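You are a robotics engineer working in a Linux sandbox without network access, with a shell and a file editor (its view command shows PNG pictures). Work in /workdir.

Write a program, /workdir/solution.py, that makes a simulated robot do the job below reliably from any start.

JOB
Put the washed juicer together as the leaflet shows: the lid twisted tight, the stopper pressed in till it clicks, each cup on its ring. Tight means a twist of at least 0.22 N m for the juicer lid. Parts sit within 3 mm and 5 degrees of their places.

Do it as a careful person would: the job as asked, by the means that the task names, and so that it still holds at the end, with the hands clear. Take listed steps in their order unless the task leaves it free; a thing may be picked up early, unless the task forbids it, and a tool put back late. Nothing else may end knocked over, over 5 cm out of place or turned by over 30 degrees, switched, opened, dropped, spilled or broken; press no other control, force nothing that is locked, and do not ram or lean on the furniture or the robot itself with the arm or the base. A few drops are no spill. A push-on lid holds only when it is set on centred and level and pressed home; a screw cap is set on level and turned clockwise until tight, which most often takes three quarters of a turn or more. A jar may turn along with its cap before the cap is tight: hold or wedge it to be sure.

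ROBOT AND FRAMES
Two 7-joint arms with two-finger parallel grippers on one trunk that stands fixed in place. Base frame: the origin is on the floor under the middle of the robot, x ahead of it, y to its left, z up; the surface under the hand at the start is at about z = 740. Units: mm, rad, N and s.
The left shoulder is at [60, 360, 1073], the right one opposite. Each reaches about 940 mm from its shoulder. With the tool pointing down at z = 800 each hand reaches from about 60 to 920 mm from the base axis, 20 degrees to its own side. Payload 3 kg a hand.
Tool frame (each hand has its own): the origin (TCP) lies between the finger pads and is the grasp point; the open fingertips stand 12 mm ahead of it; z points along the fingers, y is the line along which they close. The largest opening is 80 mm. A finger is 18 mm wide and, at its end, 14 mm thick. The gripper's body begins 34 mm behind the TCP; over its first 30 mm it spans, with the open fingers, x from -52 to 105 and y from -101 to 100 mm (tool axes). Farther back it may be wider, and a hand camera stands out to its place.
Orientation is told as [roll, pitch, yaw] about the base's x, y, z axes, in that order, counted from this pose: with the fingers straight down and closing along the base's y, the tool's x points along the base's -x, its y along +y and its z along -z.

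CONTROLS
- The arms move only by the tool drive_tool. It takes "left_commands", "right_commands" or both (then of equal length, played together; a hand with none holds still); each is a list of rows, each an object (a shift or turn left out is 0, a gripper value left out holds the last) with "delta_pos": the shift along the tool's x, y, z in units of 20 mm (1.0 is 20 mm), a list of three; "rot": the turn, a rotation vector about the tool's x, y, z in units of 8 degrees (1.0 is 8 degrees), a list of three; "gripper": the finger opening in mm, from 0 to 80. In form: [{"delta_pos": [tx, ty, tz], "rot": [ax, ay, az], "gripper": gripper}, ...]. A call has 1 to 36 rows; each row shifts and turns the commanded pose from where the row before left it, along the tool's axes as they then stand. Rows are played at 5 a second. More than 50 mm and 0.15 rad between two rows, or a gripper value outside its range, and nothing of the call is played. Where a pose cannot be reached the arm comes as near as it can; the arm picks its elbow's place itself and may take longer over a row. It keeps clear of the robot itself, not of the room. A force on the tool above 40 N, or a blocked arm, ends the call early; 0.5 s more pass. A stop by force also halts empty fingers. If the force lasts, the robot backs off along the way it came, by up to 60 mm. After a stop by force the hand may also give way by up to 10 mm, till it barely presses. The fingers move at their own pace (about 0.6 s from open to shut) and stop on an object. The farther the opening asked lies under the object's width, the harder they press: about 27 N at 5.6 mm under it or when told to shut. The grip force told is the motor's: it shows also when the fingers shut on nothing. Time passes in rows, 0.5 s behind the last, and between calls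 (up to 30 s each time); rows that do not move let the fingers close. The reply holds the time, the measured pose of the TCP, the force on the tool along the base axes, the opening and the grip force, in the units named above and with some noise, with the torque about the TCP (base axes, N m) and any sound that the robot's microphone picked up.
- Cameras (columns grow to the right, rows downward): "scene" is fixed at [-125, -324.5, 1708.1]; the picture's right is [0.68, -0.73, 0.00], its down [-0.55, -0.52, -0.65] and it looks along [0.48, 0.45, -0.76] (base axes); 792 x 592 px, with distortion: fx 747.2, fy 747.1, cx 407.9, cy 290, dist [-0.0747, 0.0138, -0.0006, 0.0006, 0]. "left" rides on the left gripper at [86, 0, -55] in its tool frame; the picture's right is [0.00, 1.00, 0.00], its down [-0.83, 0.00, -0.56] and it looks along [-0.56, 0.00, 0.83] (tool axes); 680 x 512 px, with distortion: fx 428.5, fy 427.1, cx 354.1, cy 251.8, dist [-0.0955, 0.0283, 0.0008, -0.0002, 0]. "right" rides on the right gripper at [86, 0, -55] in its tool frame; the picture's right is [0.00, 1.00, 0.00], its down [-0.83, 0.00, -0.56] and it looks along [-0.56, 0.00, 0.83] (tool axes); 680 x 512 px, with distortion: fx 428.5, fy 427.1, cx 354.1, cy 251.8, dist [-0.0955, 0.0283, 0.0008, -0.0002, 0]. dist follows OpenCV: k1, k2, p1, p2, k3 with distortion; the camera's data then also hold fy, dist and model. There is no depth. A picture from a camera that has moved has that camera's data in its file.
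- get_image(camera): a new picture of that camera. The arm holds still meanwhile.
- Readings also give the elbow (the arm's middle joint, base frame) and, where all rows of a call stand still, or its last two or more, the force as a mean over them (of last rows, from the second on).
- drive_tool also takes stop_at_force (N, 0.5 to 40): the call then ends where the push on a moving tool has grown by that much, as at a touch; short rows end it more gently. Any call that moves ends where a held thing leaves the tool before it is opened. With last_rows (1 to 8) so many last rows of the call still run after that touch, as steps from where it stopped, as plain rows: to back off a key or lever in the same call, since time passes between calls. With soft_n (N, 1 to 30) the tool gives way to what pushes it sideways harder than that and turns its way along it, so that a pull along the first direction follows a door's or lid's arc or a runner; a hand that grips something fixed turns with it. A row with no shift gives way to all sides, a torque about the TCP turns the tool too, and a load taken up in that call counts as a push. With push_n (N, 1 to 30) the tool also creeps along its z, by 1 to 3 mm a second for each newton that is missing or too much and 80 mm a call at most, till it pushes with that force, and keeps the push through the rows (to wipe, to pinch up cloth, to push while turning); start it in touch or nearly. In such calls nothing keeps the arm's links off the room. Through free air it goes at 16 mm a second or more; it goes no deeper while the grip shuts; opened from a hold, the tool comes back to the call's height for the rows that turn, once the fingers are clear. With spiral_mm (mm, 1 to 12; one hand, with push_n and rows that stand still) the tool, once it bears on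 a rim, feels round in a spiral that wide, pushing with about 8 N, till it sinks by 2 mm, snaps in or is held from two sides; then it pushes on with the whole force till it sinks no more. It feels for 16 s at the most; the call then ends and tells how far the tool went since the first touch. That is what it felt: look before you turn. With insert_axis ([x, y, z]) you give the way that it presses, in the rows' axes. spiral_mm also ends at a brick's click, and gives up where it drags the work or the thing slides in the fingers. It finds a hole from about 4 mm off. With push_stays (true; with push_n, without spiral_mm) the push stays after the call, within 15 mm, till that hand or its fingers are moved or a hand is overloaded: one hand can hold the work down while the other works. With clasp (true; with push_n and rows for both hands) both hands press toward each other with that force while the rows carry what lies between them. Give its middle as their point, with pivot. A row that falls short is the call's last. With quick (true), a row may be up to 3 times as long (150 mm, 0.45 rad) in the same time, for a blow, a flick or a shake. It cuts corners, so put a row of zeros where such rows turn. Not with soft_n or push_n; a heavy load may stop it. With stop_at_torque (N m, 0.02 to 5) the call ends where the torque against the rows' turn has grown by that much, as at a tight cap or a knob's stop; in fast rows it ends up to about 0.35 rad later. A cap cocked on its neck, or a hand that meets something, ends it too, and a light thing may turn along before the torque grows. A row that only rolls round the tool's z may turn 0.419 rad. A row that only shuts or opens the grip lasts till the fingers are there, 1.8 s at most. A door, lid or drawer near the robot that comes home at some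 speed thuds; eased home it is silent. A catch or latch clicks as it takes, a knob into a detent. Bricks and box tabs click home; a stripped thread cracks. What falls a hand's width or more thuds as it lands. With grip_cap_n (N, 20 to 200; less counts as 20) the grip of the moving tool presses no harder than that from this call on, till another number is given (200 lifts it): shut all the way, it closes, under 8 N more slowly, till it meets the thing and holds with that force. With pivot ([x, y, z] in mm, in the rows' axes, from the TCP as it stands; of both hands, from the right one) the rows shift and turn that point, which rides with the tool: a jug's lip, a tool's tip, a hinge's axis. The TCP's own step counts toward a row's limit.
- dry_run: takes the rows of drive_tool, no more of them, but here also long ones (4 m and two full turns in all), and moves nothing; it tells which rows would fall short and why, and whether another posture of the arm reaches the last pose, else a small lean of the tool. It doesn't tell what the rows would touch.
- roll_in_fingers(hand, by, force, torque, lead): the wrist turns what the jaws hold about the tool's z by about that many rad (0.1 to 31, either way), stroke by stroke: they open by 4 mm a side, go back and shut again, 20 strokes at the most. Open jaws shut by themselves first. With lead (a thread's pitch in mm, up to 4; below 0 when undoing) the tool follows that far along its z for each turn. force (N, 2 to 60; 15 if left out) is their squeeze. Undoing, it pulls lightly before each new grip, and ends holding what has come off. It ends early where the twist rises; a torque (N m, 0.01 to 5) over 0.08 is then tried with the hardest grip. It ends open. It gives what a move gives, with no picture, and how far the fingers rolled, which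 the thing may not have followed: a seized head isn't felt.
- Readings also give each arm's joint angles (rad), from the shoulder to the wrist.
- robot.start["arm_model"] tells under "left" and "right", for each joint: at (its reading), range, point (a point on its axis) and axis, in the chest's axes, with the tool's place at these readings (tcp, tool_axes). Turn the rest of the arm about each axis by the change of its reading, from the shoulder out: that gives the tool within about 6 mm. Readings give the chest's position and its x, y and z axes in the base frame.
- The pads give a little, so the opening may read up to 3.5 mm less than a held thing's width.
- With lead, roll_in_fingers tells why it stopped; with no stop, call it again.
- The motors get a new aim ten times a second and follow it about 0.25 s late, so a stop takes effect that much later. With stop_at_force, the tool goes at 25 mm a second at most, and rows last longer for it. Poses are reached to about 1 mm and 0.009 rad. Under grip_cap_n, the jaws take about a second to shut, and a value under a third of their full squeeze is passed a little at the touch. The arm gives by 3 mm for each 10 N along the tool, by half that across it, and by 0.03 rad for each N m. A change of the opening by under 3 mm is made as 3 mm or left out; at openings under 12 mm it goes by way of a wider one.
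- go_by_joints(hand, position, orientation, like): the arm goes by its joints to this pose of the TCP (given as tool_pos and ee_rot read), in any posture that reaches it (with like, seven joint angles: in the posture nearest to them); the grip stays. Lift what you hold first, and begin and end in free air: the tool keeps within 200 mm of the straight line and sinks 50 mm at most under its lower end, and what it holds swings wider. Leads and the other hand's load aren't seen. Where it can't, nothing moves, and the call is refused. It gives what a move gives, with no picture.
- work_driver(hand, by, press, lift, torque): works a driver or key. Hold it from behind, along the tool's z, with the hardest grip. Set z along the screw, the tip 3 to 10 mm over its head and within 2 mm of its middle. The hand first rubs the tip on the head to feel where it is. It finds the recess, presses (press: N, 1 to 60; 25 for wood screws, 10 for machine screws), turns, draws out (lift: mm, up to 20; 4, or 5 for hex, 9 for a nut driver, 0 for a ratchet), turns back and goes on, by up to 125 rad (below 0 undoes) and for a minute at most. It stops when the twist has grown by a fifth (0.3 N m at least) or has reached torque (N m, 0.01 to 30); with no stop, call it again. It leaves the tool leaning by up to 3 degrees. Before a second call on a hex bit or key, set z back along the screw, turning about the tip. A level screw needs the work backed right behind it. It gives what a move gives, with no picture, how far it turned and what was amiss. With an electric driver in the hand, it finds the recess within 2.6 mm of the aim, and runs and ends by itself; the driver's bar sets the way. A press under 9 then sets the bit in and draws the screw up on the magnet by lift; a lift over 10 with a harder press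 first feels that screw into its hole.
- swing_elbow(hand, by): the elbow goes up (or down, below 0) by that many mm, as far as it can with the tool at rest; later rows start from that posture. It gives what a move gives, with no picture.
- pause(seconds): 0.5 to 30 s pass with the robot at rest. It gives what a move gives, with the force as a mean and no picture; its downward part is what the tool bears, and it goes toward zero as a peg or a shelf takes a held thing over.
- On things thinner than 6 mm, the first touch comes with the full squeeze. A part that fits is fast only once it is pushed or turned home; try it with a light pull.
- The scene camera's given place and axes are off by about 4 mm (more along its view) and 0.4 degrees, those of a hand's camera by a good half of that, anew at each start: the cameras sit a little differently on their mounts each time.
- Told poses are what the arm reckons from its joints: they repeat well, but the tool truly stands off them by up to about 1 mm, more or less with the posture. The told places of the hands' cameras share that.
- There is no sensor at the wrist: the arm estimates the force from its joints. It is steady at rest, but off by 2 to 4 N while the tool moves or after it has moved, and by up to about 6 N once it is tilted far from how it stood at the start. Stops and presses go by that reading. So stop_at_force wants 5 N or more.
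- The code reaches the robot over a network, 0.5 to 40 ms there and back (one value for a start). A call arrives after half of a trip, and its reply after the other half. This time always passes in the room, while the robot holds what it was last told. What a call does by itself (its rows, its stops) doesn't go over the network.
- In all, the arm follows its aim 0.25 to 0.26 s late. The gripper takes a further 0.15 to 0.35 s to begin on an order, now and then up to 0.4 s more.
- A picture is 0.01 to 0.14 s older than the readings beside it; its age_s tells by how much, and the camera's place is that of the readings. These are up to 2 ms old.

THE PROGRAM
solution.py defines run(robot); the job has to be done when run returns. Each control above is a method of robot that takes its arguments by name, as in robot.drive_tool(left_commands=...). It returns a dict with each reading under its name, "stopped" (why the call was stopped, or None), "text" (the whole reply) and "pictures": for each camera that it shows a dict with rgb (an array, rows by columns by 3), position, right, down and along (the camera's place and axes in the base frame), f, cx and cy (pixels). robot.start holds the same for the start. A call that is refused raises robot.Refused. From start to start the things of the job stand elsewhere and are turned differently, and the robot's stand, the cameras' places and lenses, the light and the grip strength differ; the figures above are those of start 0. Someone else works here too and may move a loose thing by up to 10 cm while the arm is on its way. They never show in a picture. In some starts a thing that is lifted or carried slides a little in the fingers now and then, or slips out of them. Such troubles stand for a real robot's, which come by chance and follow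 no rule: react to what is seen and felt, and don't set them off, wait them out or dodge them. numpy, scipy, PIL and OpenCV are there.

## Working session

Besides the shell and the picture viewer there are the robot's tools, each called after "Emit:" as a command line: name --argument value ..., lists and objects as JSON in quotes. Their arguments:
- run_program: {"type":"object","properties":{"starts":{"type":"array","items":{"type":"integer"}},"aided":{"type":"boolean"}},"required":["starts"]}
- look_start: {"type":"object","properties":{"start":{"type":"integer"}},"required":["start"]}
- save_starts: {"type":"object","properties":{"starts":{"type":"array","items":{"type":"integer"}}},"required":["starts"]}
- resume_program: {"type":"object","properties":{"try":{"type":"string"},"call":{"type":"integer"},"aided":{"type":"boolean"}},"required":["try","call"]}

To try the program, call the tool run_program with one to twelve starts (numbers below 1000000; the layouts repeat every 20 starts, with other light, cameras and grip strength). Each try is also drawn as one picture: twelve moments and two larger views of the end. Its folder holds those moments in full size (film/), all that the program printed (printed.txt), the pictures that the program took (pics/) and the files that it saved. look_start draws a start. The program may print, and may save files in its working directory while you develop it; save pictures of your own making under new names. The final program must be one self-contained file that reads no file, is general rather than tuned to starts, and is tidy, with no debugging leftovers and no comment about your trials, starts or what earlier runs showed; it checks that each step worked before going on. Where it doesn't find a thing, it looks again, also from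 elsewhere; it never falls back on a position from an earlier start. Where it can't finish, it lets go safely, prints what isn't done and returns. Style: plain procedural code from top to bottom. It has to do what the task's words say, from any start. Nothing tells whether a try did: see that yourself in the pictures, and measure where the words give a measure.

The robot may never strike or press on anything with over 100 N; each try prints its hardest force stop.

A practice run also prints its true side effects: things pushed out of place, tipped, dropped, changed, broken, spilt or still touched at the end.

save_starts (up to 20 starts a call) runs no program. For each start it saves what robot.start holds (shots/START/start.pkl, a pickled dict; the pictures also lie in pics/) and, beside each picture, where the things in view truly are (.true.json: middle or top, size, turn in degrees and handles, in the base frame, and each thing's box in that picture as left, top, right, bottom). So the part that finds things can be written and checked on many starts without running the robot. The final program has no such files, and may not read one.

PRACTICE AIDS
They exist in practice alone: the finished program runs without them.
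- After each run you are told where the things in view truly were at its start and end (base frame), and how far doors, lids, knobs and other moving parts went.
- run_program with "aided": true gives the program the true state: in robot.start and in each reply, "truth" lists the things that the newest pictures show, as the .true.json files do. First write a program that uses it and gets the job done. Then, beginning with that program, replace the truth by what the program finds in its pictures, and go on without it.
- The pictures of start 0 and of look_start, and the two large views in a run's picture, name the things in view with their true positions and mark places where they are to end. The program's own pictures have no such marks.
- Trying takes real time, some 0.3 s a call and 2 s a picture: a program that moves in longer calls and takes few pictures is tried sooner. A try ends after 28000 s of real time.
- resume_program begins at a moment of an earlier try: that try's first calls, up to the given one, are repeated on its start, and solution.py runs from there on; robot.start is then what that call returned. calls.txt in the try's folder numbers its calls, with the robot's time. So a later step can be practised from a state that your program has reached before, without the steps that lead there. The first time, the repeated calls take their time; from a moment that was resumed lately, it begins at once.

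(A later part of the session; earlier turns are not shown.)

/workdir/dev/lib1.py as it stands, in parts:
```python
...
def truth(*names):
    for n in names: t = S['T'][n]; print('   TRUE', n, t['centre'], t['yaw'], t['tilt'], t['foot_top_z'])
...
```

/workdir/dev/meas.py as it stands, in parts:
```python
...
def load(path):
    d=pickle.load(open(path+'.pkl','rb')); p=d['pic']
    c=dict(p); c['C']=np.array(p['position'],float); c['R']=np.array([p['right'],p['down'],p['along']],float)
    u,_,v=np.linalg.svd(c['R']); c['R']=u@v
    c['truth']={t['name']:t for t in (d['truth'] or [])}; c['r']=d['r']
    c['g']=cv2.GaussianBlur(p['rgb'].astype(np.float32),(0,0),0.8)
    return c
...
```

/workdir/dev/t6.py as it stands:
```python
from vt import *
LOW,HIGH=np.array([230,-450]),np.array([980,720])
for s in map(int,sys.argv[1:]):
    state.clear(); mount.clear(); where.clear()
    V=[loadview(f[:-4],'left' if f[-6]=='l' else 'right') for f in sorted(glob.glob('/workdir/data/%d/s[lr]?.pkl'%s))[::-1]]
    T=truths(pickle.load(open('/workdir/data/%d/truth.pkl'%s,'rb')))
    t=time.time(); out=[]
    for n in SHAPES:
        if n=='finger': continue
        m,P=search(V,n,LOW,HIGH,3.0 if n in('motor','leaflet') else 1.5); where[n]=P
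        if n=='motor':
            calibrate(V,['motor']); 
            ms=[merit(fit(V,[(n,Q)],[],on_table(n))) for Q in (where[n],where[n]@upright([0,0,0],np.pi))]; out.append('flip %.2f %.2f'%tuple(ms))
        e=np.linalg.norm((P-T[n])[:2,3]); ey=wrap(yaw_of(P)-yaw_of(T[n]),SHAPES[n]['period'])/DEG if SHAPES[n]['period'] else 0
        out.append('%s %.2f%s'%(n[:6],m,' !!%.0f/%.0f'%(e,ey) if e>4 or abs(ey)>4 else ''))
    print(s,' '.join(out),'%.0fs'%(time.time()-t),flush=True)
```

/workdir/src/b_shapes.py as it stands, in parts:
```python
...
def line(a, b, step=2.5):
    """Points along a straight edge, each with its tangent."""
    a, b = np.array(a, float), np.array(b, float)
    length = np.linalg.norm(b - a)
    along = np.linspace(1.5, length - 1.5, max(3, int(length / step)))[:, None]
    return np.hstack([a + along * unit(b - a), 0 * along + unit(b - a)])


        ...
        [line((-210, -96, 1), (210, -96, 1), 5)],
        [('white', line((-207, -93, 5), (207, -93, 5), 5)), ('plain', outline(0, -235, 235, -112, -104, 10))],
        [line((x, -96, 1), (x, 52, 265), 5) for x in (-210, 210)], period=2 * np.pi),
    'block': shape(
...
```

View /workdir/pics/a.png

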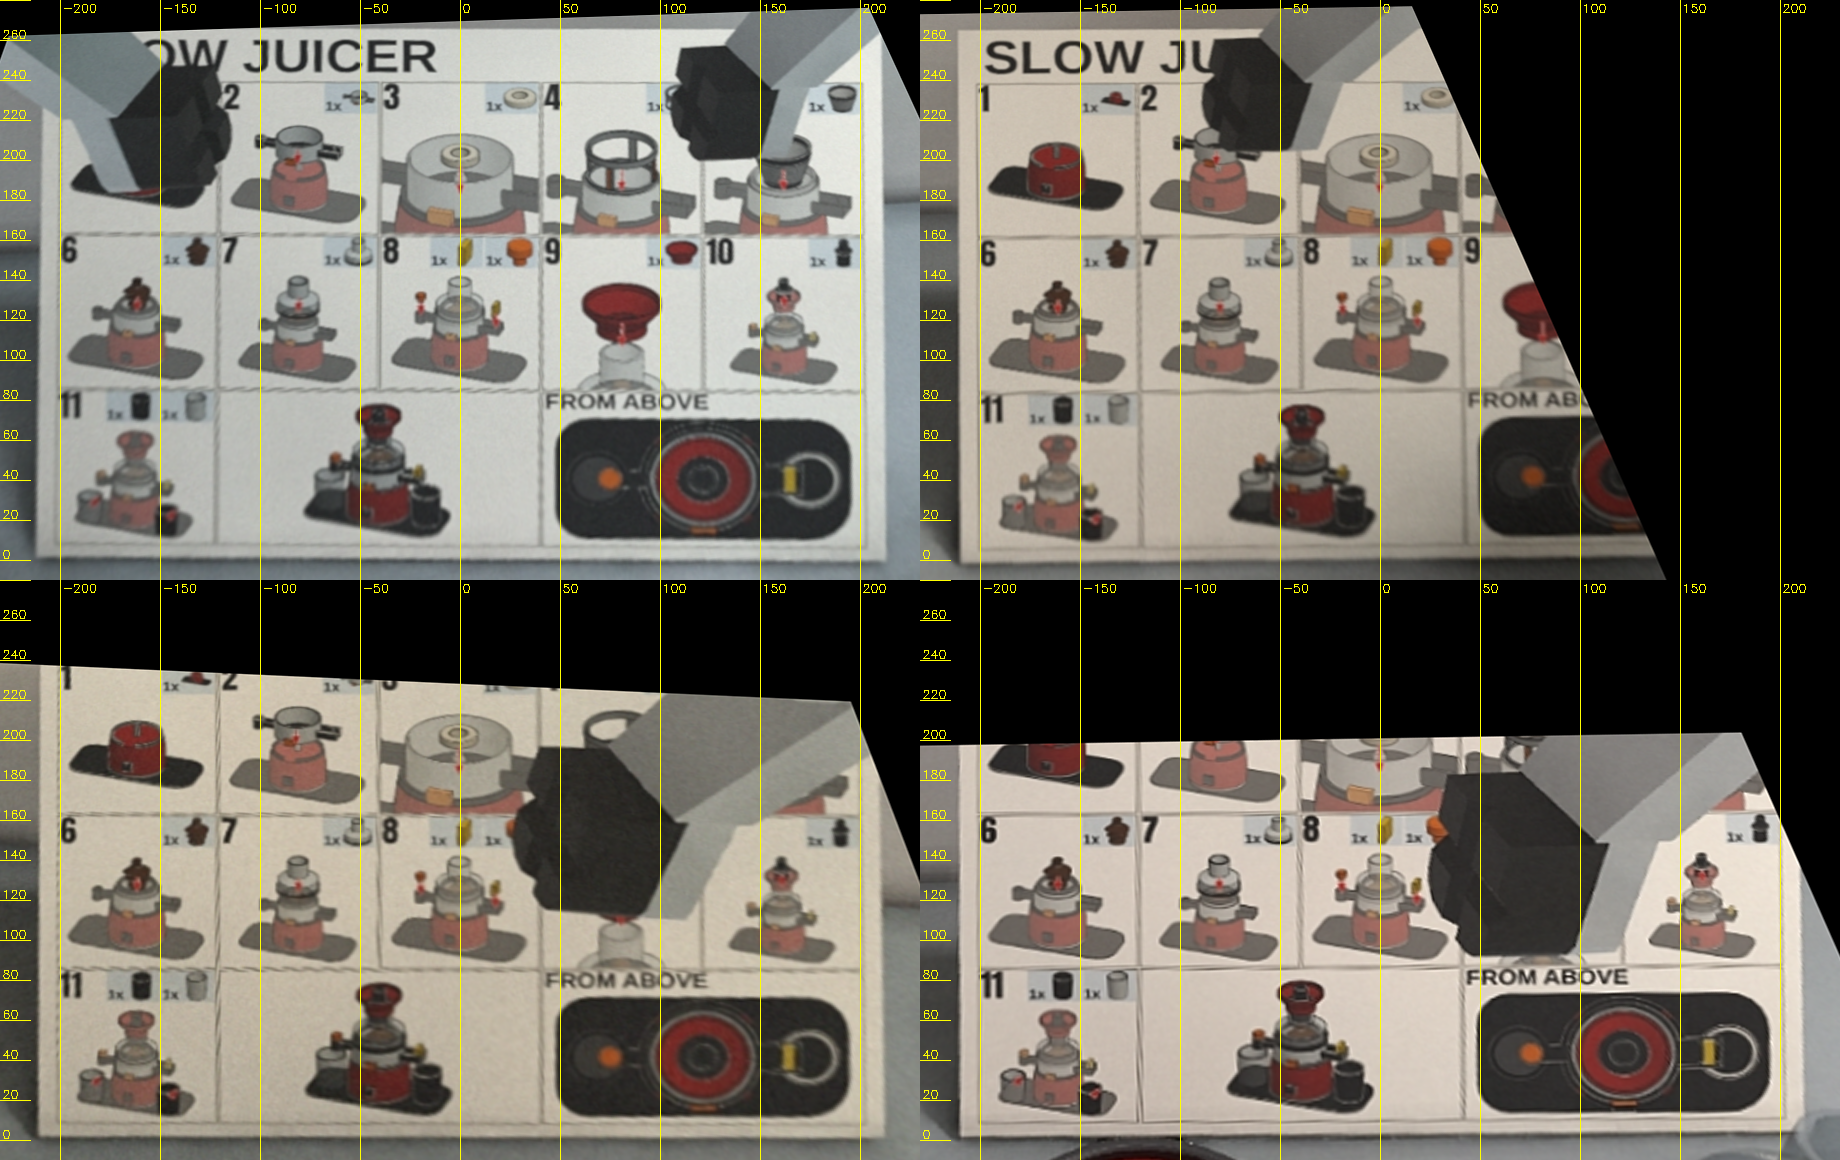

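```bash
cd /workdir/src; python - <<'E'
s=open('b_shapes.py').read()
a=s.index("        [('white', line((-207"); b=s.index("        [line((x, -96, 1)")
s=s[:a]+'''        [('red', [(x, -80.6, 28) for x in (-162, -42, 106, 136)], [(x, -37.6, 105) for x in (-162, -82, 0, 162)]),
         ('dark', [(x, -80.6, 28) for x in (56, 66, 86, 156)]), ('light', [(x, -80.6, 28) for x in (-110, -95, 10, 30)])],
'''+s[b:]
open('b_shapes.py','w').write(s)
E
cd ../dev; export OMP_NUM_THREADS=1 OPENBLAS_NUM_THREADS=1; python t6.py 20 26 27 28 29 30 31 32 > /tmp/o1 & python t6.py 33 34 35 36 37 38 39 > /tmp/o2; wait; cat /tmp/o1 /tmp/o2
```

```text
20 flip 0.63 0.55 motor 0.55 leafle 0.68 block 0.84 hopper 0.67 bowl 0.57 seal 0.65 gate 0.71 stoppe 0.54 auger 0.47 cage 0.72 strain 0.62 lid 0.53 pulp c 0.43 pusher 0.49 juice  0.28 !!393/0 54s
26 flip 0.62 0.57 motor 0.55 leafle 0.71 block 0.83 hopper 0.54 bowl 0.61 seal 0.73 gate 0.66 stoppe 0.66 auger 0.45 cage 0.67 strain 0.67 lid 0.63 pulp c 0.56 pusher 0.49 juice  0.53 55s
27 flip 0.66 0.60 motor 0.57 leafle 0.72 block 0.81 hopper 0.58 bowl 0.61 seal 0.64 gate 0.78 stoppe 0.65 auger 0.51 cage 0.61 strain 0.62 lid 0.61 pulp c 0.48 pusher 0.53 juice  0.57 49s
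28 flip 0.64 0.53 motor 0.54 leafle 0.61 !!6/0 block 0.70 !!4/-0 hopper 0.65 bowl 0.49 !!5/0 seal 0.70 !!4/0 gate 0.66 !!4/-0 stoppe 0.59 auger 0.43 !!4/0 cage 0.72 !!5/0 strain 0.69 !!5/0 lid 0.53 pulp c 0.53 pusher 0.54 juice  0.59 !!5/0 68s
29 flip 0.56 0.47 motor 0.43 leafle 0.64 !!4/-0 block 0.51 hopper 0.65 bowl 0.46 seal 0.56 gate 0.57 stoppe 0.52 auger 0.41 cage 0.52 strain 0.44 lid 0.54 pulp c 0.54 pusher 0.43 juice  0.50 55s
30 flip 0.60 0.55 motor 0.47 leafle 0.73 block 0.83 hopper 0.59 bowl 0.57 seal 0.69 gate 0.68 stoppe 0.67 auger 0.44 cage 0.73 strain 0.68 lid 0.56 pulp c 0.30 pusher 0.38 juice  0.34 49s
31 flip 0.58 0.46 motor 0.48 leafle 0.63 block 0.71 hopper 0.66 bowl 0.63 seal 0.65 gate 0.59 stoppe 0.61 auger 0.41 cage 0.74 strain 0.67 lid 0.58 pulp c 0.66 pusher 0.48 juice  0.57 49s
32 flip 0.68 0.61 motor 0.59 leafle 0.70 block 0.71 hopper 0.58 bowl 0.65 !!5/-0 seal 0.71 gate 0.70 stoppe 0.71 auger 0.57 cage 0.69 strain 0.75 lid 0.58 pulp c 0.70 pusher 0.53 juice  0.56 44s
33 flip 0.63 0.58 motor 0.61 leafle 0.62 block 0.80 hopper 0.61 bowl 0.49 seal 0.57 gate 0.64 stoppe 0.62 auger 0.45 !!4/0 cage 0.70 strain 0.58 lid 0.60 pulp c 0.73 pusher 0.52 juice  0.49 50s
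34 flip 0.53 0.44 motor 0.40 leafle 0.77 block 0.76 hopper 0.71 bowl 0.61 seal 0.66 gate 0.63 stoppe 0.63 auger 0.37 cage 0.72 strain 0.64 lid 0.55 pulp c 0.59 pusher 0.48 juice  0.53 60s
35 flip 0.68 0.60 motor 0.62 leafle 0.62 block 0.83 hopper 0.59 bowl 0.54 seal 0.65 gate 0.81 stoppe 0.69 auger 0.45 cage 0.76 strain 0.66 lid 0.60 pulp c 0.54 pusher 0.60 juice  0.48 50s
36 flip 0.55 0.46 motor 0.38 !!5/-1 leafle 0.76 block 0.66 hopper 0.69 bowl 0.63 seal 0.65 gate 0.65 stoppe 0.62 auger 0.55 cage 0.68 !!4/0 strain 0.62 lid 0.61 pulp c 0.47 pusher 0.57 juice  0.47 55s
37 flip 0.57 0.50 motor 0.49 leafle 0.63 block 0.69 hopper 0.62 bowl 0.53 seal 0.74 !!4/0 gate 0.62 stoppe 0.70 auger 0.43 cage 0.65 strain 0.58 lid 0.52 pulp c 0.54 pusher 0.48 juice  0.34 63s
38 flip 0.63 0.52 motor 0.47 leafle 0.69 block 0.76 hopper 0.68 bowl 0.61 seal 0.73 gate 0.70 stoppe 0.74 auger 0.45 cage 0.73 strain 0.66 lid 0.63 pulp c 0.66 pusher 0.49 juice  0.57 53s
39 flip 0.62 0.50 motor 0.47 leafle 0.75 block 0.81 hopper 0.67 bowl 0.59 seal 0.66 gate 0.69 stoppe 0.72 auger 0.38 cage 0.71 strain 0.72 lid 0.57 pulp c 0.44 pusher 0.61 juice  0.55 49s
```

```bash
cd /workdir/runs; for d in 005 006; do echo "== $d"; grep -h -E "^grip|stopped|TRUE (shaft seal)" ${d}_start0/printed.txt | cut -c1-210 | sed 's/  */ /g' | head -24; done; echo == 007; sed 's/  */ /g' 007_start0/printed.txt | cut -c1-200 | head -60; echo == 008;  sed 's/  */ /g' 008_start0/printed.txt | cut -c1-260 | head -14; sed -n 1,32p ../dev/e5.py | cut -c1-220
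```

```text
== 005
{'stopped': None, 'text': 'left hand would fall short: row 2 (row 2: the arm is stretched; short by 149.0 mm and 0.0 rad; no clear posture reaches the last pose from here)', 'left hand would fall short': 'row 2
grip l [744.4 489.8 780.5] F [-0.7, 1.6, 1.8] T [-0.01, 0.01, -0.18] w 3.2 26.9 t 50.1 
move l [568.4 150.8 877.8] err [-0.1 0.3 7.8] [2 4 5] F [-1.3, 0.6, 0.7] T [-0.29, -0.11, -0.07] w 3.2 26.8 t 61.6 stopped in row 12 (left hand): the force on the tool changed by as much as was asked; the com
== 006
grip l [568.7 151.2 875.4] F [-1.1, 1.3, 2.9] T [-0.15, -0.2, -0.35] w 14.1 0.0 t 63.9 
 TRUE shaft seal [557.0, 485.0, 746.0] 69.0 0 [740.0, 752.0]
grip l [559.6 484.8 757.4] F [-0.5, 2.1, 1.6] T [-0.27, 0.04, -0.22] w 27.2 27.1 t 74.8 
 TRUE shaft seal [557.0, 485.0, 786.0] 68.0 0 [780.0, 793.0]
 TRUE shaft seal [518.0, 150.0, 895.0] 68.0 0 [888.0, 901.0]
 TRUE shaft seal [521.0, 151.0, 895.0] 68.0 0 [888.0, 901.0]
move l [523.4 150.7 878.9] err [ 1. 0.1 28.9] [-2 -4 -7] F [0.3, 0.2, 1.3] T [0.03, -0.05, -0.13] w 33.6 27.6 t 82.9 stopped in row 7 (left hand): the force on the tool changed by as much as was asked; the co
 TRUE shaft seal [521.0, 151.0, 868.0] 68.0 0 [862.0, 874.0]
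grip l [522.9 151.2 879.1] F [0.8, 0.1, 1.5] T [0.1, 0.03, -0.2] w 41.0 0.1 t 84.4 
 TRUE shaft seal [520.0, 150.0, 842.0] 72.0 0 [835.0, 848.0]
grip l [350.8 420.6 800.7] F [-1.5, 1.4, 2.9] T [-0.03, -0.14, -0.06] w 4.2 27.9 t 93.8 
move l [520.2 191.7 899.8] err [-0.2 -0.4 6.8] [2 0 0] F [-0.2, 0.4, 3.0] T [0.15, 0.03, -0.1] w 3.8 27.4 t 103.8 stopped in row 15 (left hand): the force on the tool changed by as much as was asked; the comma
grip l [520.2 191.7 899.8] F [0.1, 0.4, 1.9] T [0.15, 0.07, -0.1] w 14.1 0.0 t 105.0 
grip l [472.1 412.8 807.2] F [0.1, 2.3, 2.7] T [-0.4, -0.01, -0.16] w 3.2 27.2 t 113.4 
move l [520.7 187.8 906.7] err [0.3 0.7 6.7] [0 2 0] F [-0.7, 1.7, 2.8] T [-0.08, -0.11, -0.16] w 2.9 26.4 t 122.8 stopped in row 15 (left hand): the force on the tool changed by as much as was asked; the comma
grip l [520.7 187.8 906.6] F [-0.7, 1.8, 2.6] T [-0.07, -0.11, -0.15] w 14.1 0.1 t 124.0 
grip l [301.2 120. 812. ] F [-0.9, 1.2, 2.0] T [-0.1, -0.17, -0.25] w 21.4 27.1 t 132.4 
move l [521.2 150. 933.5] err [-0.2 -0.6 28.5] [-3 -3 5] F [-1.1, 2.5, 2.9] T [-0.32, -0.09, -0.16] w 21.4 27.0 t 141.6 stopped in row 13 (left hand): the force on the tool changed by as much as was asked; th
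== 007
spin yaw -24.0 l [521.5 150.3 933.3] F [-3.7, 1.1, 3.0] T [-0.31, 0.05, -0.12] w 21.4 26.9 t 142.7 
spin yaw -27.8 l [521.2 150.2 932.4] F [-2.1, 0.1, -0.1] T [-0.25, -0.11, -0.17] w 21.4 26.9 t 143.8 
spin yaw -31.9 l [521.2 150.1 929.4] F [-1.8, -0.1, 0.8] T [-0.09, 0.06, -0.23] w 21.4 27.2 t 145.0 
spin yaw -35.8 l [521.2 150.4 927.5] F [-1.3, -0.6, 0.0] T [-0.03, -0.08, -0.11] w 21.4 26.9 t 146.1 
 TRUE juicer auger [521.0, 151.0, 893.0] 91.0 1 [855.0, 930.0]
move l [521.6 150.1 920. ] err [ 0.4 -0.3 12.5] [-4 -2 5] F [-0.3, 0.0, -0.1] T [-0.02, 0.25, -0.17] w 21.4 27.5 t 147.3 stopped in row 3 (left hand): the force on the tool changed by as much as was a
 TRUE juicer auger [521.0, 150.0, 885.0] 91.0 1 [848.0, 923.0]
grip l [520.5 151. 920. ] F [-0.2, 0.6, 0.1] T [0.04, -0.04, 0.1] w 40.3 0.0 t 148.5 
move l [521.5 150.6 989.9] err [-0.1 0.5 -0.1] [-1 -1 0] F [-1.0, 1.8, 0.6] T [-0.28, -0.09, -0.21] w 40.3 0.0 t 150.1 
 TRUE juicer auger [520.0, 151.0, 885.0] 91.0 0 [848.0, 922.0]
 TRUE juice strainer [521.0, 150.0, 871.0] 0.0 0 [839.0, 903.0]
move l [ 450. 380.2 1020.8] err [0. 0.2 0.8] [-3 2 -3] F [-0.7, 0.6, 1.3] T [0.18, -0.01, -0.23] w 40.3 0.1 t 151.8 
move r [ 449.7 -100.6 1019.6] err [-0.3 -0.6 -0.4] [ 0 -2 -5] F [0.4, 1.1, 0.0] T [-0.14, 0.16, -0.07] w 80.0 0.1 t 154.6 
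move l [ 469.9 291.9 1002.1] err [1. 0.5 0.2] [ 3 -1 -6] F [-1.9, 2.2, 0.7] T [-0.22, -0.06, 0.08] w 40.3 0.0 t 157.2 
move r [ 449.8 -100.4 1019.5] err [-0.2 -0.4 -0.5] [ 0 -2 -2] F [0.6, 0.4, -0.8] T [-0.14, 0.12, 0.06] w 80.0 0.0 t 158.0 
move r [516.3 -89.2 999.5] err [ 0.3 -0.2 -0.5] [-1 -5 1] F [0.8, 0.3, -1.7] T [-0.16, 0.08, 0.05] w 70.1 0.1 t 159.5 
move r [516.4 -89.1 866.5] err [ 0.4 -0.1 0.5] [-1 -5 -1] F [0.7, 0.6, -0.6] T [-0.33, 0.13, -0.01] w 70.1 0.1 t 160.6 
 TRUE juicer lid [516.0, -89.0, 787.0] 98.0 0 [740.0, 835.0]
move r [516.3 -88.9 841.2] err [0.3 0.1 0.2] [-1 -5 -1] F [1.2, 1.3, -0.8] T [-0.29, 0.17, 0.07] w 70.1 0.0 t 161.4 
move r [515.9 -89.2 820.4] err [-0.1 -0.2 -0.6] [ 0 -4 -1] F [0.9, 0.6, -0.4] T [-0.21, 0.05, 0.04] w 70.1 0.1 t 162.3 
grip r [515.9 -89.3 820.5] F [1.3, 1.1, -0.9] T [-0.24, 0.11, 0.04] w 49.0 26.7 t 164.2 
move r [515.6 -89.5 860.6] err [-0.4 -0.5 -0.4] [ 0 -4 0] F [0.8, -0.2, -3.5] T [-0.22, 0.14, -0.29] w 49.0 27.1 t 165.3 
 TRUE juicer lid [517.0, -90.0, 828.0] 98.0 0 [780.0, 876.0]
move r [ 515.5 -89.4 1044.2] err [-0.5 -0.4 -0.8] [ 0 -4 0] F [0.5, 0.7, -4.0] T [-0.07, -0.14, 0.03] w 49.0 27.4 t 166.9 
move r [ 519.6 149.8 1045.1] err [-0.6 -0.5 0.1] [ 1 -5 0] F [0.6, 0.2, -1.8] T [-0.11, 0.19, -0.03] w 49.0 26.9 t 168.6 
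move r [ 519.8 150.1 1024.6] err [-0.4 -0.2 -0.4] [ 1 -5 0] F [0.9, 1.5, -1.0] T [-0.3, 0.02, 0.01] w 49.0 27.0 t 169.4 
 TRUE juicer lid [521.0, 150.0, 992.0] 98.0 0 [944.0, 1040.0]
move r [ 518.6 150.7 1025.1] err [-0.8 0.1 0.1] [ 1 -5 0] F [1.4, 0.2, -2.0] T [-0.12, 0.09, -0.06] w 49.0 27.1 t 170.1 
 TRUE juicer lid [520.0, 150.0, 992.0] 98.0 0 [944.0, 1040.0]
move r [519.4 150.4 959.4] err [-0. -0.2 19.4] [ 4 -3 0] F [1.2, 0.1, -0.6] T [-0.09, 0.12, 0.13] w 49.0 27.0 t 173.7 stopped in row 15 (right hand): the force on the tool changed by as much as was as
 TRUE juicer lid [521.0, 150.0, 927.0] 97.0 0 [879.0, 974.0]
spin yaw 15.1 r [519.3 150.5 959. ] F [-0.7, -0.5, 3.5] T [-0.16, 0.09, 0.07] w 49.0 27.1 t 174.9 
spin yaw -0.1 r [519.2 150.5 958.9] F [3.5, 0.6, 3.6] T [-0.24, 0.16, 0.12] w 49.0 26.8 t 176.0 
 TRUE juicer lid [520.0, 150.0, 926.0] 67.0 0 [878.0, 973.0]
 TRUE juicer bowl [517.0, 153.0, 860.0] -92.0 0 [835.0, 885.0]
spin yaw -14.8 r [519.3 150.7 958.5] F [1.0, -0.9, 4.1] T [-0.19, 0.06, 0.11] w 49.0 27.9 t 177.2 
spin yaw -30.1 r [518.9 151. 958. ] F [0.3, -1.5, 4.0] T [-0.15, 0.12, 0.02] w 49.0 27.6 t 178.3 
 TRUE juicer lid [520.0, 150.0, 925.0] 37.0 0 [878.0, 973.0]
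 TRUE juicer bowl [517.0, 153.0, 860.0] -93.0 0 [835.0, 885.0]
spin yaw -44.8 r [519. 151.1 957.7] F [2.5, 1.8, 2.7] T [-0.18, 0.15, -0.04] w 49.0 26.5 t 179.5 
spin yaw -60.0 r [519.3 151.1 957.1] F [2.9, 0.9, 3.7] T [-0.18, 0.17, -0.06] w 49.0 27.0 t 180.6 
 TRUE juicer lid [520.0, 150.0, 925.0] 8.0 0 [877.0, 972.0]
 TRUE juicer bowl [517.0, 153.0, 860.0] -93.0 0 [835.0, 885.0]
spin yaw -75.0 r [519.3 151.1 956.8] F [3.5, -0.3, 3.3] T [-0.06, 0.18, 0.17] w 49.0 27.0 t 181.8 
spin yaw -90.0 r [519.4 150.8 956.3] F [-0.1, -2.2, 4.6] T [-0.07, 0.16, 0.09] w 49.0 26.9 t 182.9 
 TRUE juicer lid [520.0, 149.0, 924.0] -23.0 0 [876.0, 971.0]
 TRUE juicer bowl [516.0, 152.0, 860.0] -93.0 0 [835.0, 885.0]
 TRUE juicer lid [520.0, 149.0, 924.0] -23.0 0 [876.0, 971.0]
 TRUE juicer bowl [516.0, 152.0, 860.0] -93.0 0 [835.0, 885.0]
 TRUE juicer motor [520.0, 150.0, 803.0] -90.0 0 [740.0, 866.0]
== 008
grip r [519.3 150.9 956.5] F [0.2, 0.2, -0.9] T [-0.2, 0.02, -0.04] w 61.8 0.0 t 184.5 
move r [519.1 150.7 953.2] err [-0.2 -0.2 -3.3] [-2 4 10] F [0.4, 0.3, -0.9] T [-0.12, 0.05, -0.05] w 61.8 0.1 t 186.5 
grip r [519.2 150.6 953.3] F [0.3, 0.4, -1.2] T [-0.18, 0.04, -0.06] w 49.3 26.9 t 187.6 
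spin yaw 60.3 r [519.2 150.7 953. ] F [0.3, -0.6, 3.5] T [0.03, 0.31, -0.1] w 49.3 26.4 t 188.7 
spin yaw 50.1 r [519.4 150.7 952.8] F [-0.4, -2.1, 4.4] T [-0.1, 0.27, 0.13] w 49.3 26.9 t 189.8 
spin yaw 40.4 r [519.4 150.9 952.5] F [-0.8, -1.7, 5.5] T [0.02, 0.43, -0.08] w 49.3 26.8 t 191.0 
spin yaw 30.6 r [519.4 150.6 952.2] F [0.8, -1.7, 4.2] T [0.09, 0.42, 0.04] w 49.3 27.0 t 192.1 
spin yaw 20.8 r [519.6 150.2 951.9] F [1.2, 0.8, 3.7] T [-0.22, 0.12, 0.25] w 49.3 27.1 t 193.2 
spin yaw 10.8 r [520. 150.3 951.6] F [3.1, 0.6, 4.4] T [-0.23, 0.13, 0.27] w 49.0 25.9 t 194.3 
spin yaw 5.2 r [519.2 150.2 951.2] F [1.0, 1.3, -0.3] T [-0.24, 0.18, -0.01] w 49.3 27.2 t 195.5 stopped in row 3 (right hand): the torque grew by the amount asked; the commanded pose is now the measured one
 TRUE juicer lid [520.0, 149.0, 923.0] -82.0 0 [875.0, 970.0]
 TRUE juicer bowl [516.0, 152.0, 860.0] -92.0 0 [835.0, 885.0]
 TRUE juicer motor [520.0, 150.0, 803.0] -90.0 0 [740.0, 866.0]
spin yaw 3.8 r [519.4 150.2 951.2] F [2.1, -0.2, -0.6] T [-0.21, 0.23, 0.01] w 49.3 26.9 t 196.7 
def spin(h, deg, n, tag='spin', **kw):
    r = note(S['robot'].drive_tool(**{h + '_commands': [{'rot': [0, 0, deg / n / 8]}] * n}, **kw))
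    S['cmd'][h] = (pose(h)[0], S['cmd'][h][1] @ Rot.from_rotvec([0, 0, D(deg)]).as_matrix() if not r['stopped'] else pose(h)[1])
    show(h, r, tag + ' yaw %.1f' % np.degrees(r[h + '_ee_rot'][2])); return r
def run(robot):
    begin(robot)
    M = np.array([520.2, 150.3, 0])
    S['cmd']['left'] = (pose('left')[0], ori(D(-20)))
    for i in range(16):
        spin('left', 4, 3, push_n=5)
        if pose('left')[0][2] < 928: break
    snap('right', 'aug_f'); truth('juicer auger')
    rel('left', -Z * 20, step=5, stop_at_force=8); snap('right', 'aug_g'); truth('juicer auger')
    grip('left', 40); rel('left', Z * 70, step=15); snap('left', 'aug_h'); truth('juicer auger', 'juice strainer')
    move('left', [450, 380, 1020], ori())
    move('right', [450, -100, 1020], ori())
    move('left', *aim(M + Z * 920, 260, -70, 15))
    snap('right', 'x')
    fetch('right', 'left', 'juicer lid', 'lid', 0, 95 - 14, 30, 70, M, 1025)
    rel('right', -Z * 85, step=5, stop_at_force=6); snap('left', 'lid_e'); truth('juicer lid')
    for i in range(8):
        r = spin('right', 15, 3, push_n=6, stop_at_torque=0.5)
        if i % 2: snap('left', 'lid_f%d' % i); truth('juicer lid', 'juicer bowl')
        if r['stopped']: break
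    snap('left', 'lid_g'); truth('juicer lid', 'juicer bowl', 'juicer motor')
```

```bash
cd /workdir/runs; grep -h -A2 "out of reach" 0*/printed.txt | cut -c1-420 | sed 's/  */ /g' | head -14; echo; sed 's/  */ /g' 008_start0/printed.txt | cut -c1-200 | sed -n 14,22p; cat > /tmp/q.py <<'E'
import pickle,glob,numpy as np
for s in range(20):
    d=pickle.load(open('/workdir/shots/%d/start.pkl'%s,'rb')); T=pickle.load(open('/workdir/data/%d/truth.pkl'%(s+20),'rb'))
    print(s,np.round(d['left_tool_pos']),np.round(d['right_tool_pos']),'blk',T['stopper block']['centre'][:2],T['stopper block']['yaw'],'M',T['juicer motor']['centre'][:2],'cup',T['juice cup']['centre'][:2])
E
python /tmp/q.py
```

```text
move l [ 358.7 -34.6 1018.4] err [ 10.7 133.4 18.4] [-3 5 5] F [-1.4, 5.6, 2.3] T [-0.28, 0.0, 0.05] w 44.8 0.0 t 268.6 left hand out of reach, approached as far as the arm can: row 6 (row 6: the arm would meet the other arm; short by 10.0 mm and 0.0 rad) | stops so far: 4, the hardest at 55 N
move l [ 357.4 -35.6 1000.5] err [ 9.4 132.4 210.5] [-12 -3 -1] F [-1.3, 2.5, 0.9] T [-0.19, -0.16, -0.19] w 44.8 0.0 t 269.5 stops so far: 5, the hardest at 55 N | stopped in row 2 (left hand): the force on the tool passed its limit at 40 N (the readings are from after the stop); the commanded pose is now the measured one
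move l [356. -54.3 966.6] err [ 8. 113.7 199.6] [ 2 -7 -1] F [-4.8, 1.7, 1.7] T [0.02, -0.4, -0.18] w 44.8 0.0 t 271.2 left hand out of reach, approached as far as the arm can: row 5 (row 5: the arm would meet the other arm; short by 10.0 mm and 0.0 rad) | stops so far: 5, the hardest at 55 N
grip l [356.3 -54.2 966.5] F [-5.4, 2.6, 1.4] T [-0.12, -0.18, -0.22] w 0.0 18.9 t 273.0 stops so far: 5, the hardest at 55 N
move l [356.3 -54.2 966.5] err [ 8.3 113.8 99.5] [ 3 -10 2] F [-5.4, 2.6, 1.3] T [-0.15, -0.18, -0.22] w 0.0 18.7 t 273.7 left hand out of reach, approached as far as the arm can: row 1 (row 1: the arm would meet the other arm; short by 33.0 mm and 0.0 rad) | stops so far: 5, the hardest at 55 N
 TRUE spout stopper [348.0, -168.0, 752.0] -92.0 0 [740.0, 764.0]
move l [ 387.8 393.3 1021.4] err [ 7.8 113.3 101.4] [-2 -2 2] F [-1.6, 0.7, 1.7] T [0.02, -0.11, -0.23] w 0.0 18.9 t 276.5 stops so far: 5, the hardest at 55 N
--
move r [330.5 239. 948.5] err [ 0.5 -1. -51.5] [0 0 0] F [0.4, -0.2, -1.6] T [-0.14, -0.02, -0.06] w 45.1 0.1 t 267.1 right hand out of reach, approached as far as the arm can: row 3 (row 3: the arm would meet the other arm; short by 7.0 mm and 0.0 rad)
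move r [ 399. -251.6 998.9] err [ -1. -1.6 -51.1] [ 7 5 -3] F [0.3, 0.1, -0.7] T [0.04, 0.15, -0.08] w 45.1 0.0 t 270.2 
move l [ 330.6 234.2 1000. ] err [-0.4 -0.8 0. ] [-2 -5 1] F [-0.3, 2.3, 1.4] T [-0.23, 0.1, -0.02] w 40.0 0.1 t 273.1 
--
move r [ 596.9 50.6 1051. ] err [ 40.3 -77.8 1. ] [2 4 7] F [0.8, -0.2, -1.5] T [-0.01, -0.13, -0.06] w 3.8 26.7 t 326.1 right hand out of reach, approached as far as the arm can: row 10 (row 10: joint 1 at its end (1 is at the shoulder); short by 44.0 mm and 0.0 rad)
move r [ 596.9 50.8 1036. ] err [ 40.3 -77.6 1. ] [ 2 3 -2] F [-0.3, -1.0, -1.3] T [0.03, -0.11, 0.03] w 3.8 26.9 t 326.8 

spin yaw 3.8 r [519.4 150.2 951.2] F [2.1, -0.2, -0.6] T [-0.21, 0.23, 0.01] w 49.3 26.9 t 196.7 
spin yaw 3.7 r [519.4 150.2 951.2] F [2.1, -0.7, -0.6] T [-0.21, 0.22, 0.73] w 49.3 27.4 t 197.8 
spin yaw 2.5 r [519. 150.1 951.2] F [0.9, 0.6, -0.7] T [-0.38, 0.2, 0.8] w 49.3 26.5 t 198.9 
 TRUE juicer lid [520.0, 149.0, 922.0] -84.0 0 [875.0, 970.0]
 TRUE juicer bowl [516.0, 152.0, 860.0] -93.0 0 [835.0, 885.0]
 TRUE juicer motor [520.0, 150.0, 803.0] -90.0 0 [740.0, 866.0]
grip r [519. 150.2 951.2] F [0.4, 1.4, -0.3] T [-0.37, 0.07, -0.12] w 70.4 0.1 t 199.9 
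move r [ 519.6 149.9 1031.3] err [ 0.6 -0.2 0.1] [-2 0 -3] F [-0.3, -0.2, -1.8] T [-0.03, 0.08, 0.03] w 70.4 0.0 t 200.8 
 TRUE juicer lid [520.0, 149.0, 922.0] -83.0 0 [875.0, 970.0]
0 [ 531.  420. 1059.] [ 674. -152. 1066.] blk [385.0, 150.0] -90.0 M [520.0, 150.0] cup [609.0, 638.0]
1 [ 542.  312. 1120.] [ 663. -122. 1084.] blk [385.0, 100.0] -90.0 M [536.0, 108.0] cup [449.0, 518.0]
2 [ 610.  284. 1043.] [ 524. -191. 1071.] blk [535.0, 50.0] -90.0 M [661.0, 61.0] cup [716.0, 512.0]
3 [ 489.  367. 1097.] [ 545. -149. 1037.] blk [385.0, 50.0] -90.0 M [518.0, 47.0] cup [564.0, 513.0]
4 [ 621.  308. 1068.] [ 544. -198. 1038.] blk [435.0, 0.0] -90.0 M [557.0, 13.0] cup [792.0, 436.0]
5 [ 589.  359. 1072.] [ 564. -261. 1123.] blk [485.0, 0.0] -90.0 M [626.0, -21.0] cup [430.0, 265.0]
6 [ 529.  334. 1062.] [ 627. -278. 1113.] blk [385.0, 0.0] -90.0 M [528.0, -15.0] cup [608.0, 499.0]
7 [ 559.  351. 1044.] [ 653. -223. 1044.] blk [385.0, 50.0] -90.0 M [512.0, 45.0] cup [418.0, 493.0]
8 [ 461.  273. 1047.] [ 406.  -63. 1084.] blk [485.0, 100.0] -90.0 M [655.0, 97.0] cup [542.0, 490.0]
9 [ 498.  398. 1035.] [ 614. -171. 1081.] blk [535.0, 50.0] -90.0 M [697.0, 72.0] cup [644.0, 495.0]
10 [ 490.  297. 1027.] [ 620. -156. 1035.] blk [385.0, 0.0] -90.0 M [530.0, 7.0] cup [527.0, 469.0]
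11 [ 474.  276. 1076.] [ 581. -155. 1025.] blk [435.0, 50.0] -90.0 M [568.0, 36.0] cup [497.0, 517.0]
12 [ 493.  218. 1045.] [ 527. -153. 1111.] blk [585.0, 50.0] -90.0 M [741.0, 106.0] cup [613.0, 364.0]
13 [ 589.  257. 1049.] [ 604. -266. 1049.] blk [385.0, 0.0] -90.0 M [520.0, 0.0] cup [503.0, 364.0]
14 [ 596.  277. 1110.] [ 663. -132. 1071.] blk [485.0, 0.0] -90.0 M [596.0, -10.0] cup [842.0, 354.0]
15 [ 534.  363. 1116.] [ 541.  -38. 1043.] blk [385.0, 50.0] -90.0 M [512.0, 59.0] cup [662.0, 505.0]
16 [ 582.  308. 1050.] [ 544. -104. 1083.] blk [485.0, 0.0] -90.0 M [605.0, 7.0] cup [460.0, 366.0]
17 [ 544.  298. 1054.] [ 520. -185. 1121.] blk [485.0, 0.0] -90.0 M [626.0, -43.0] cup [573.0, 447.0]
18 [ 515.  242. 1088.] [ 634. -196. 1080.] blk [435.0, 50.0] -90.0 M [568.0, 31.0] cup [674.0, 487.0]
19 [ 457.  307. 1041.] [ 553. -161. 1045.] blk [385.0, 50.0] -90.0 M [560.0, 56.0] cup [493.0, 429.0]
```

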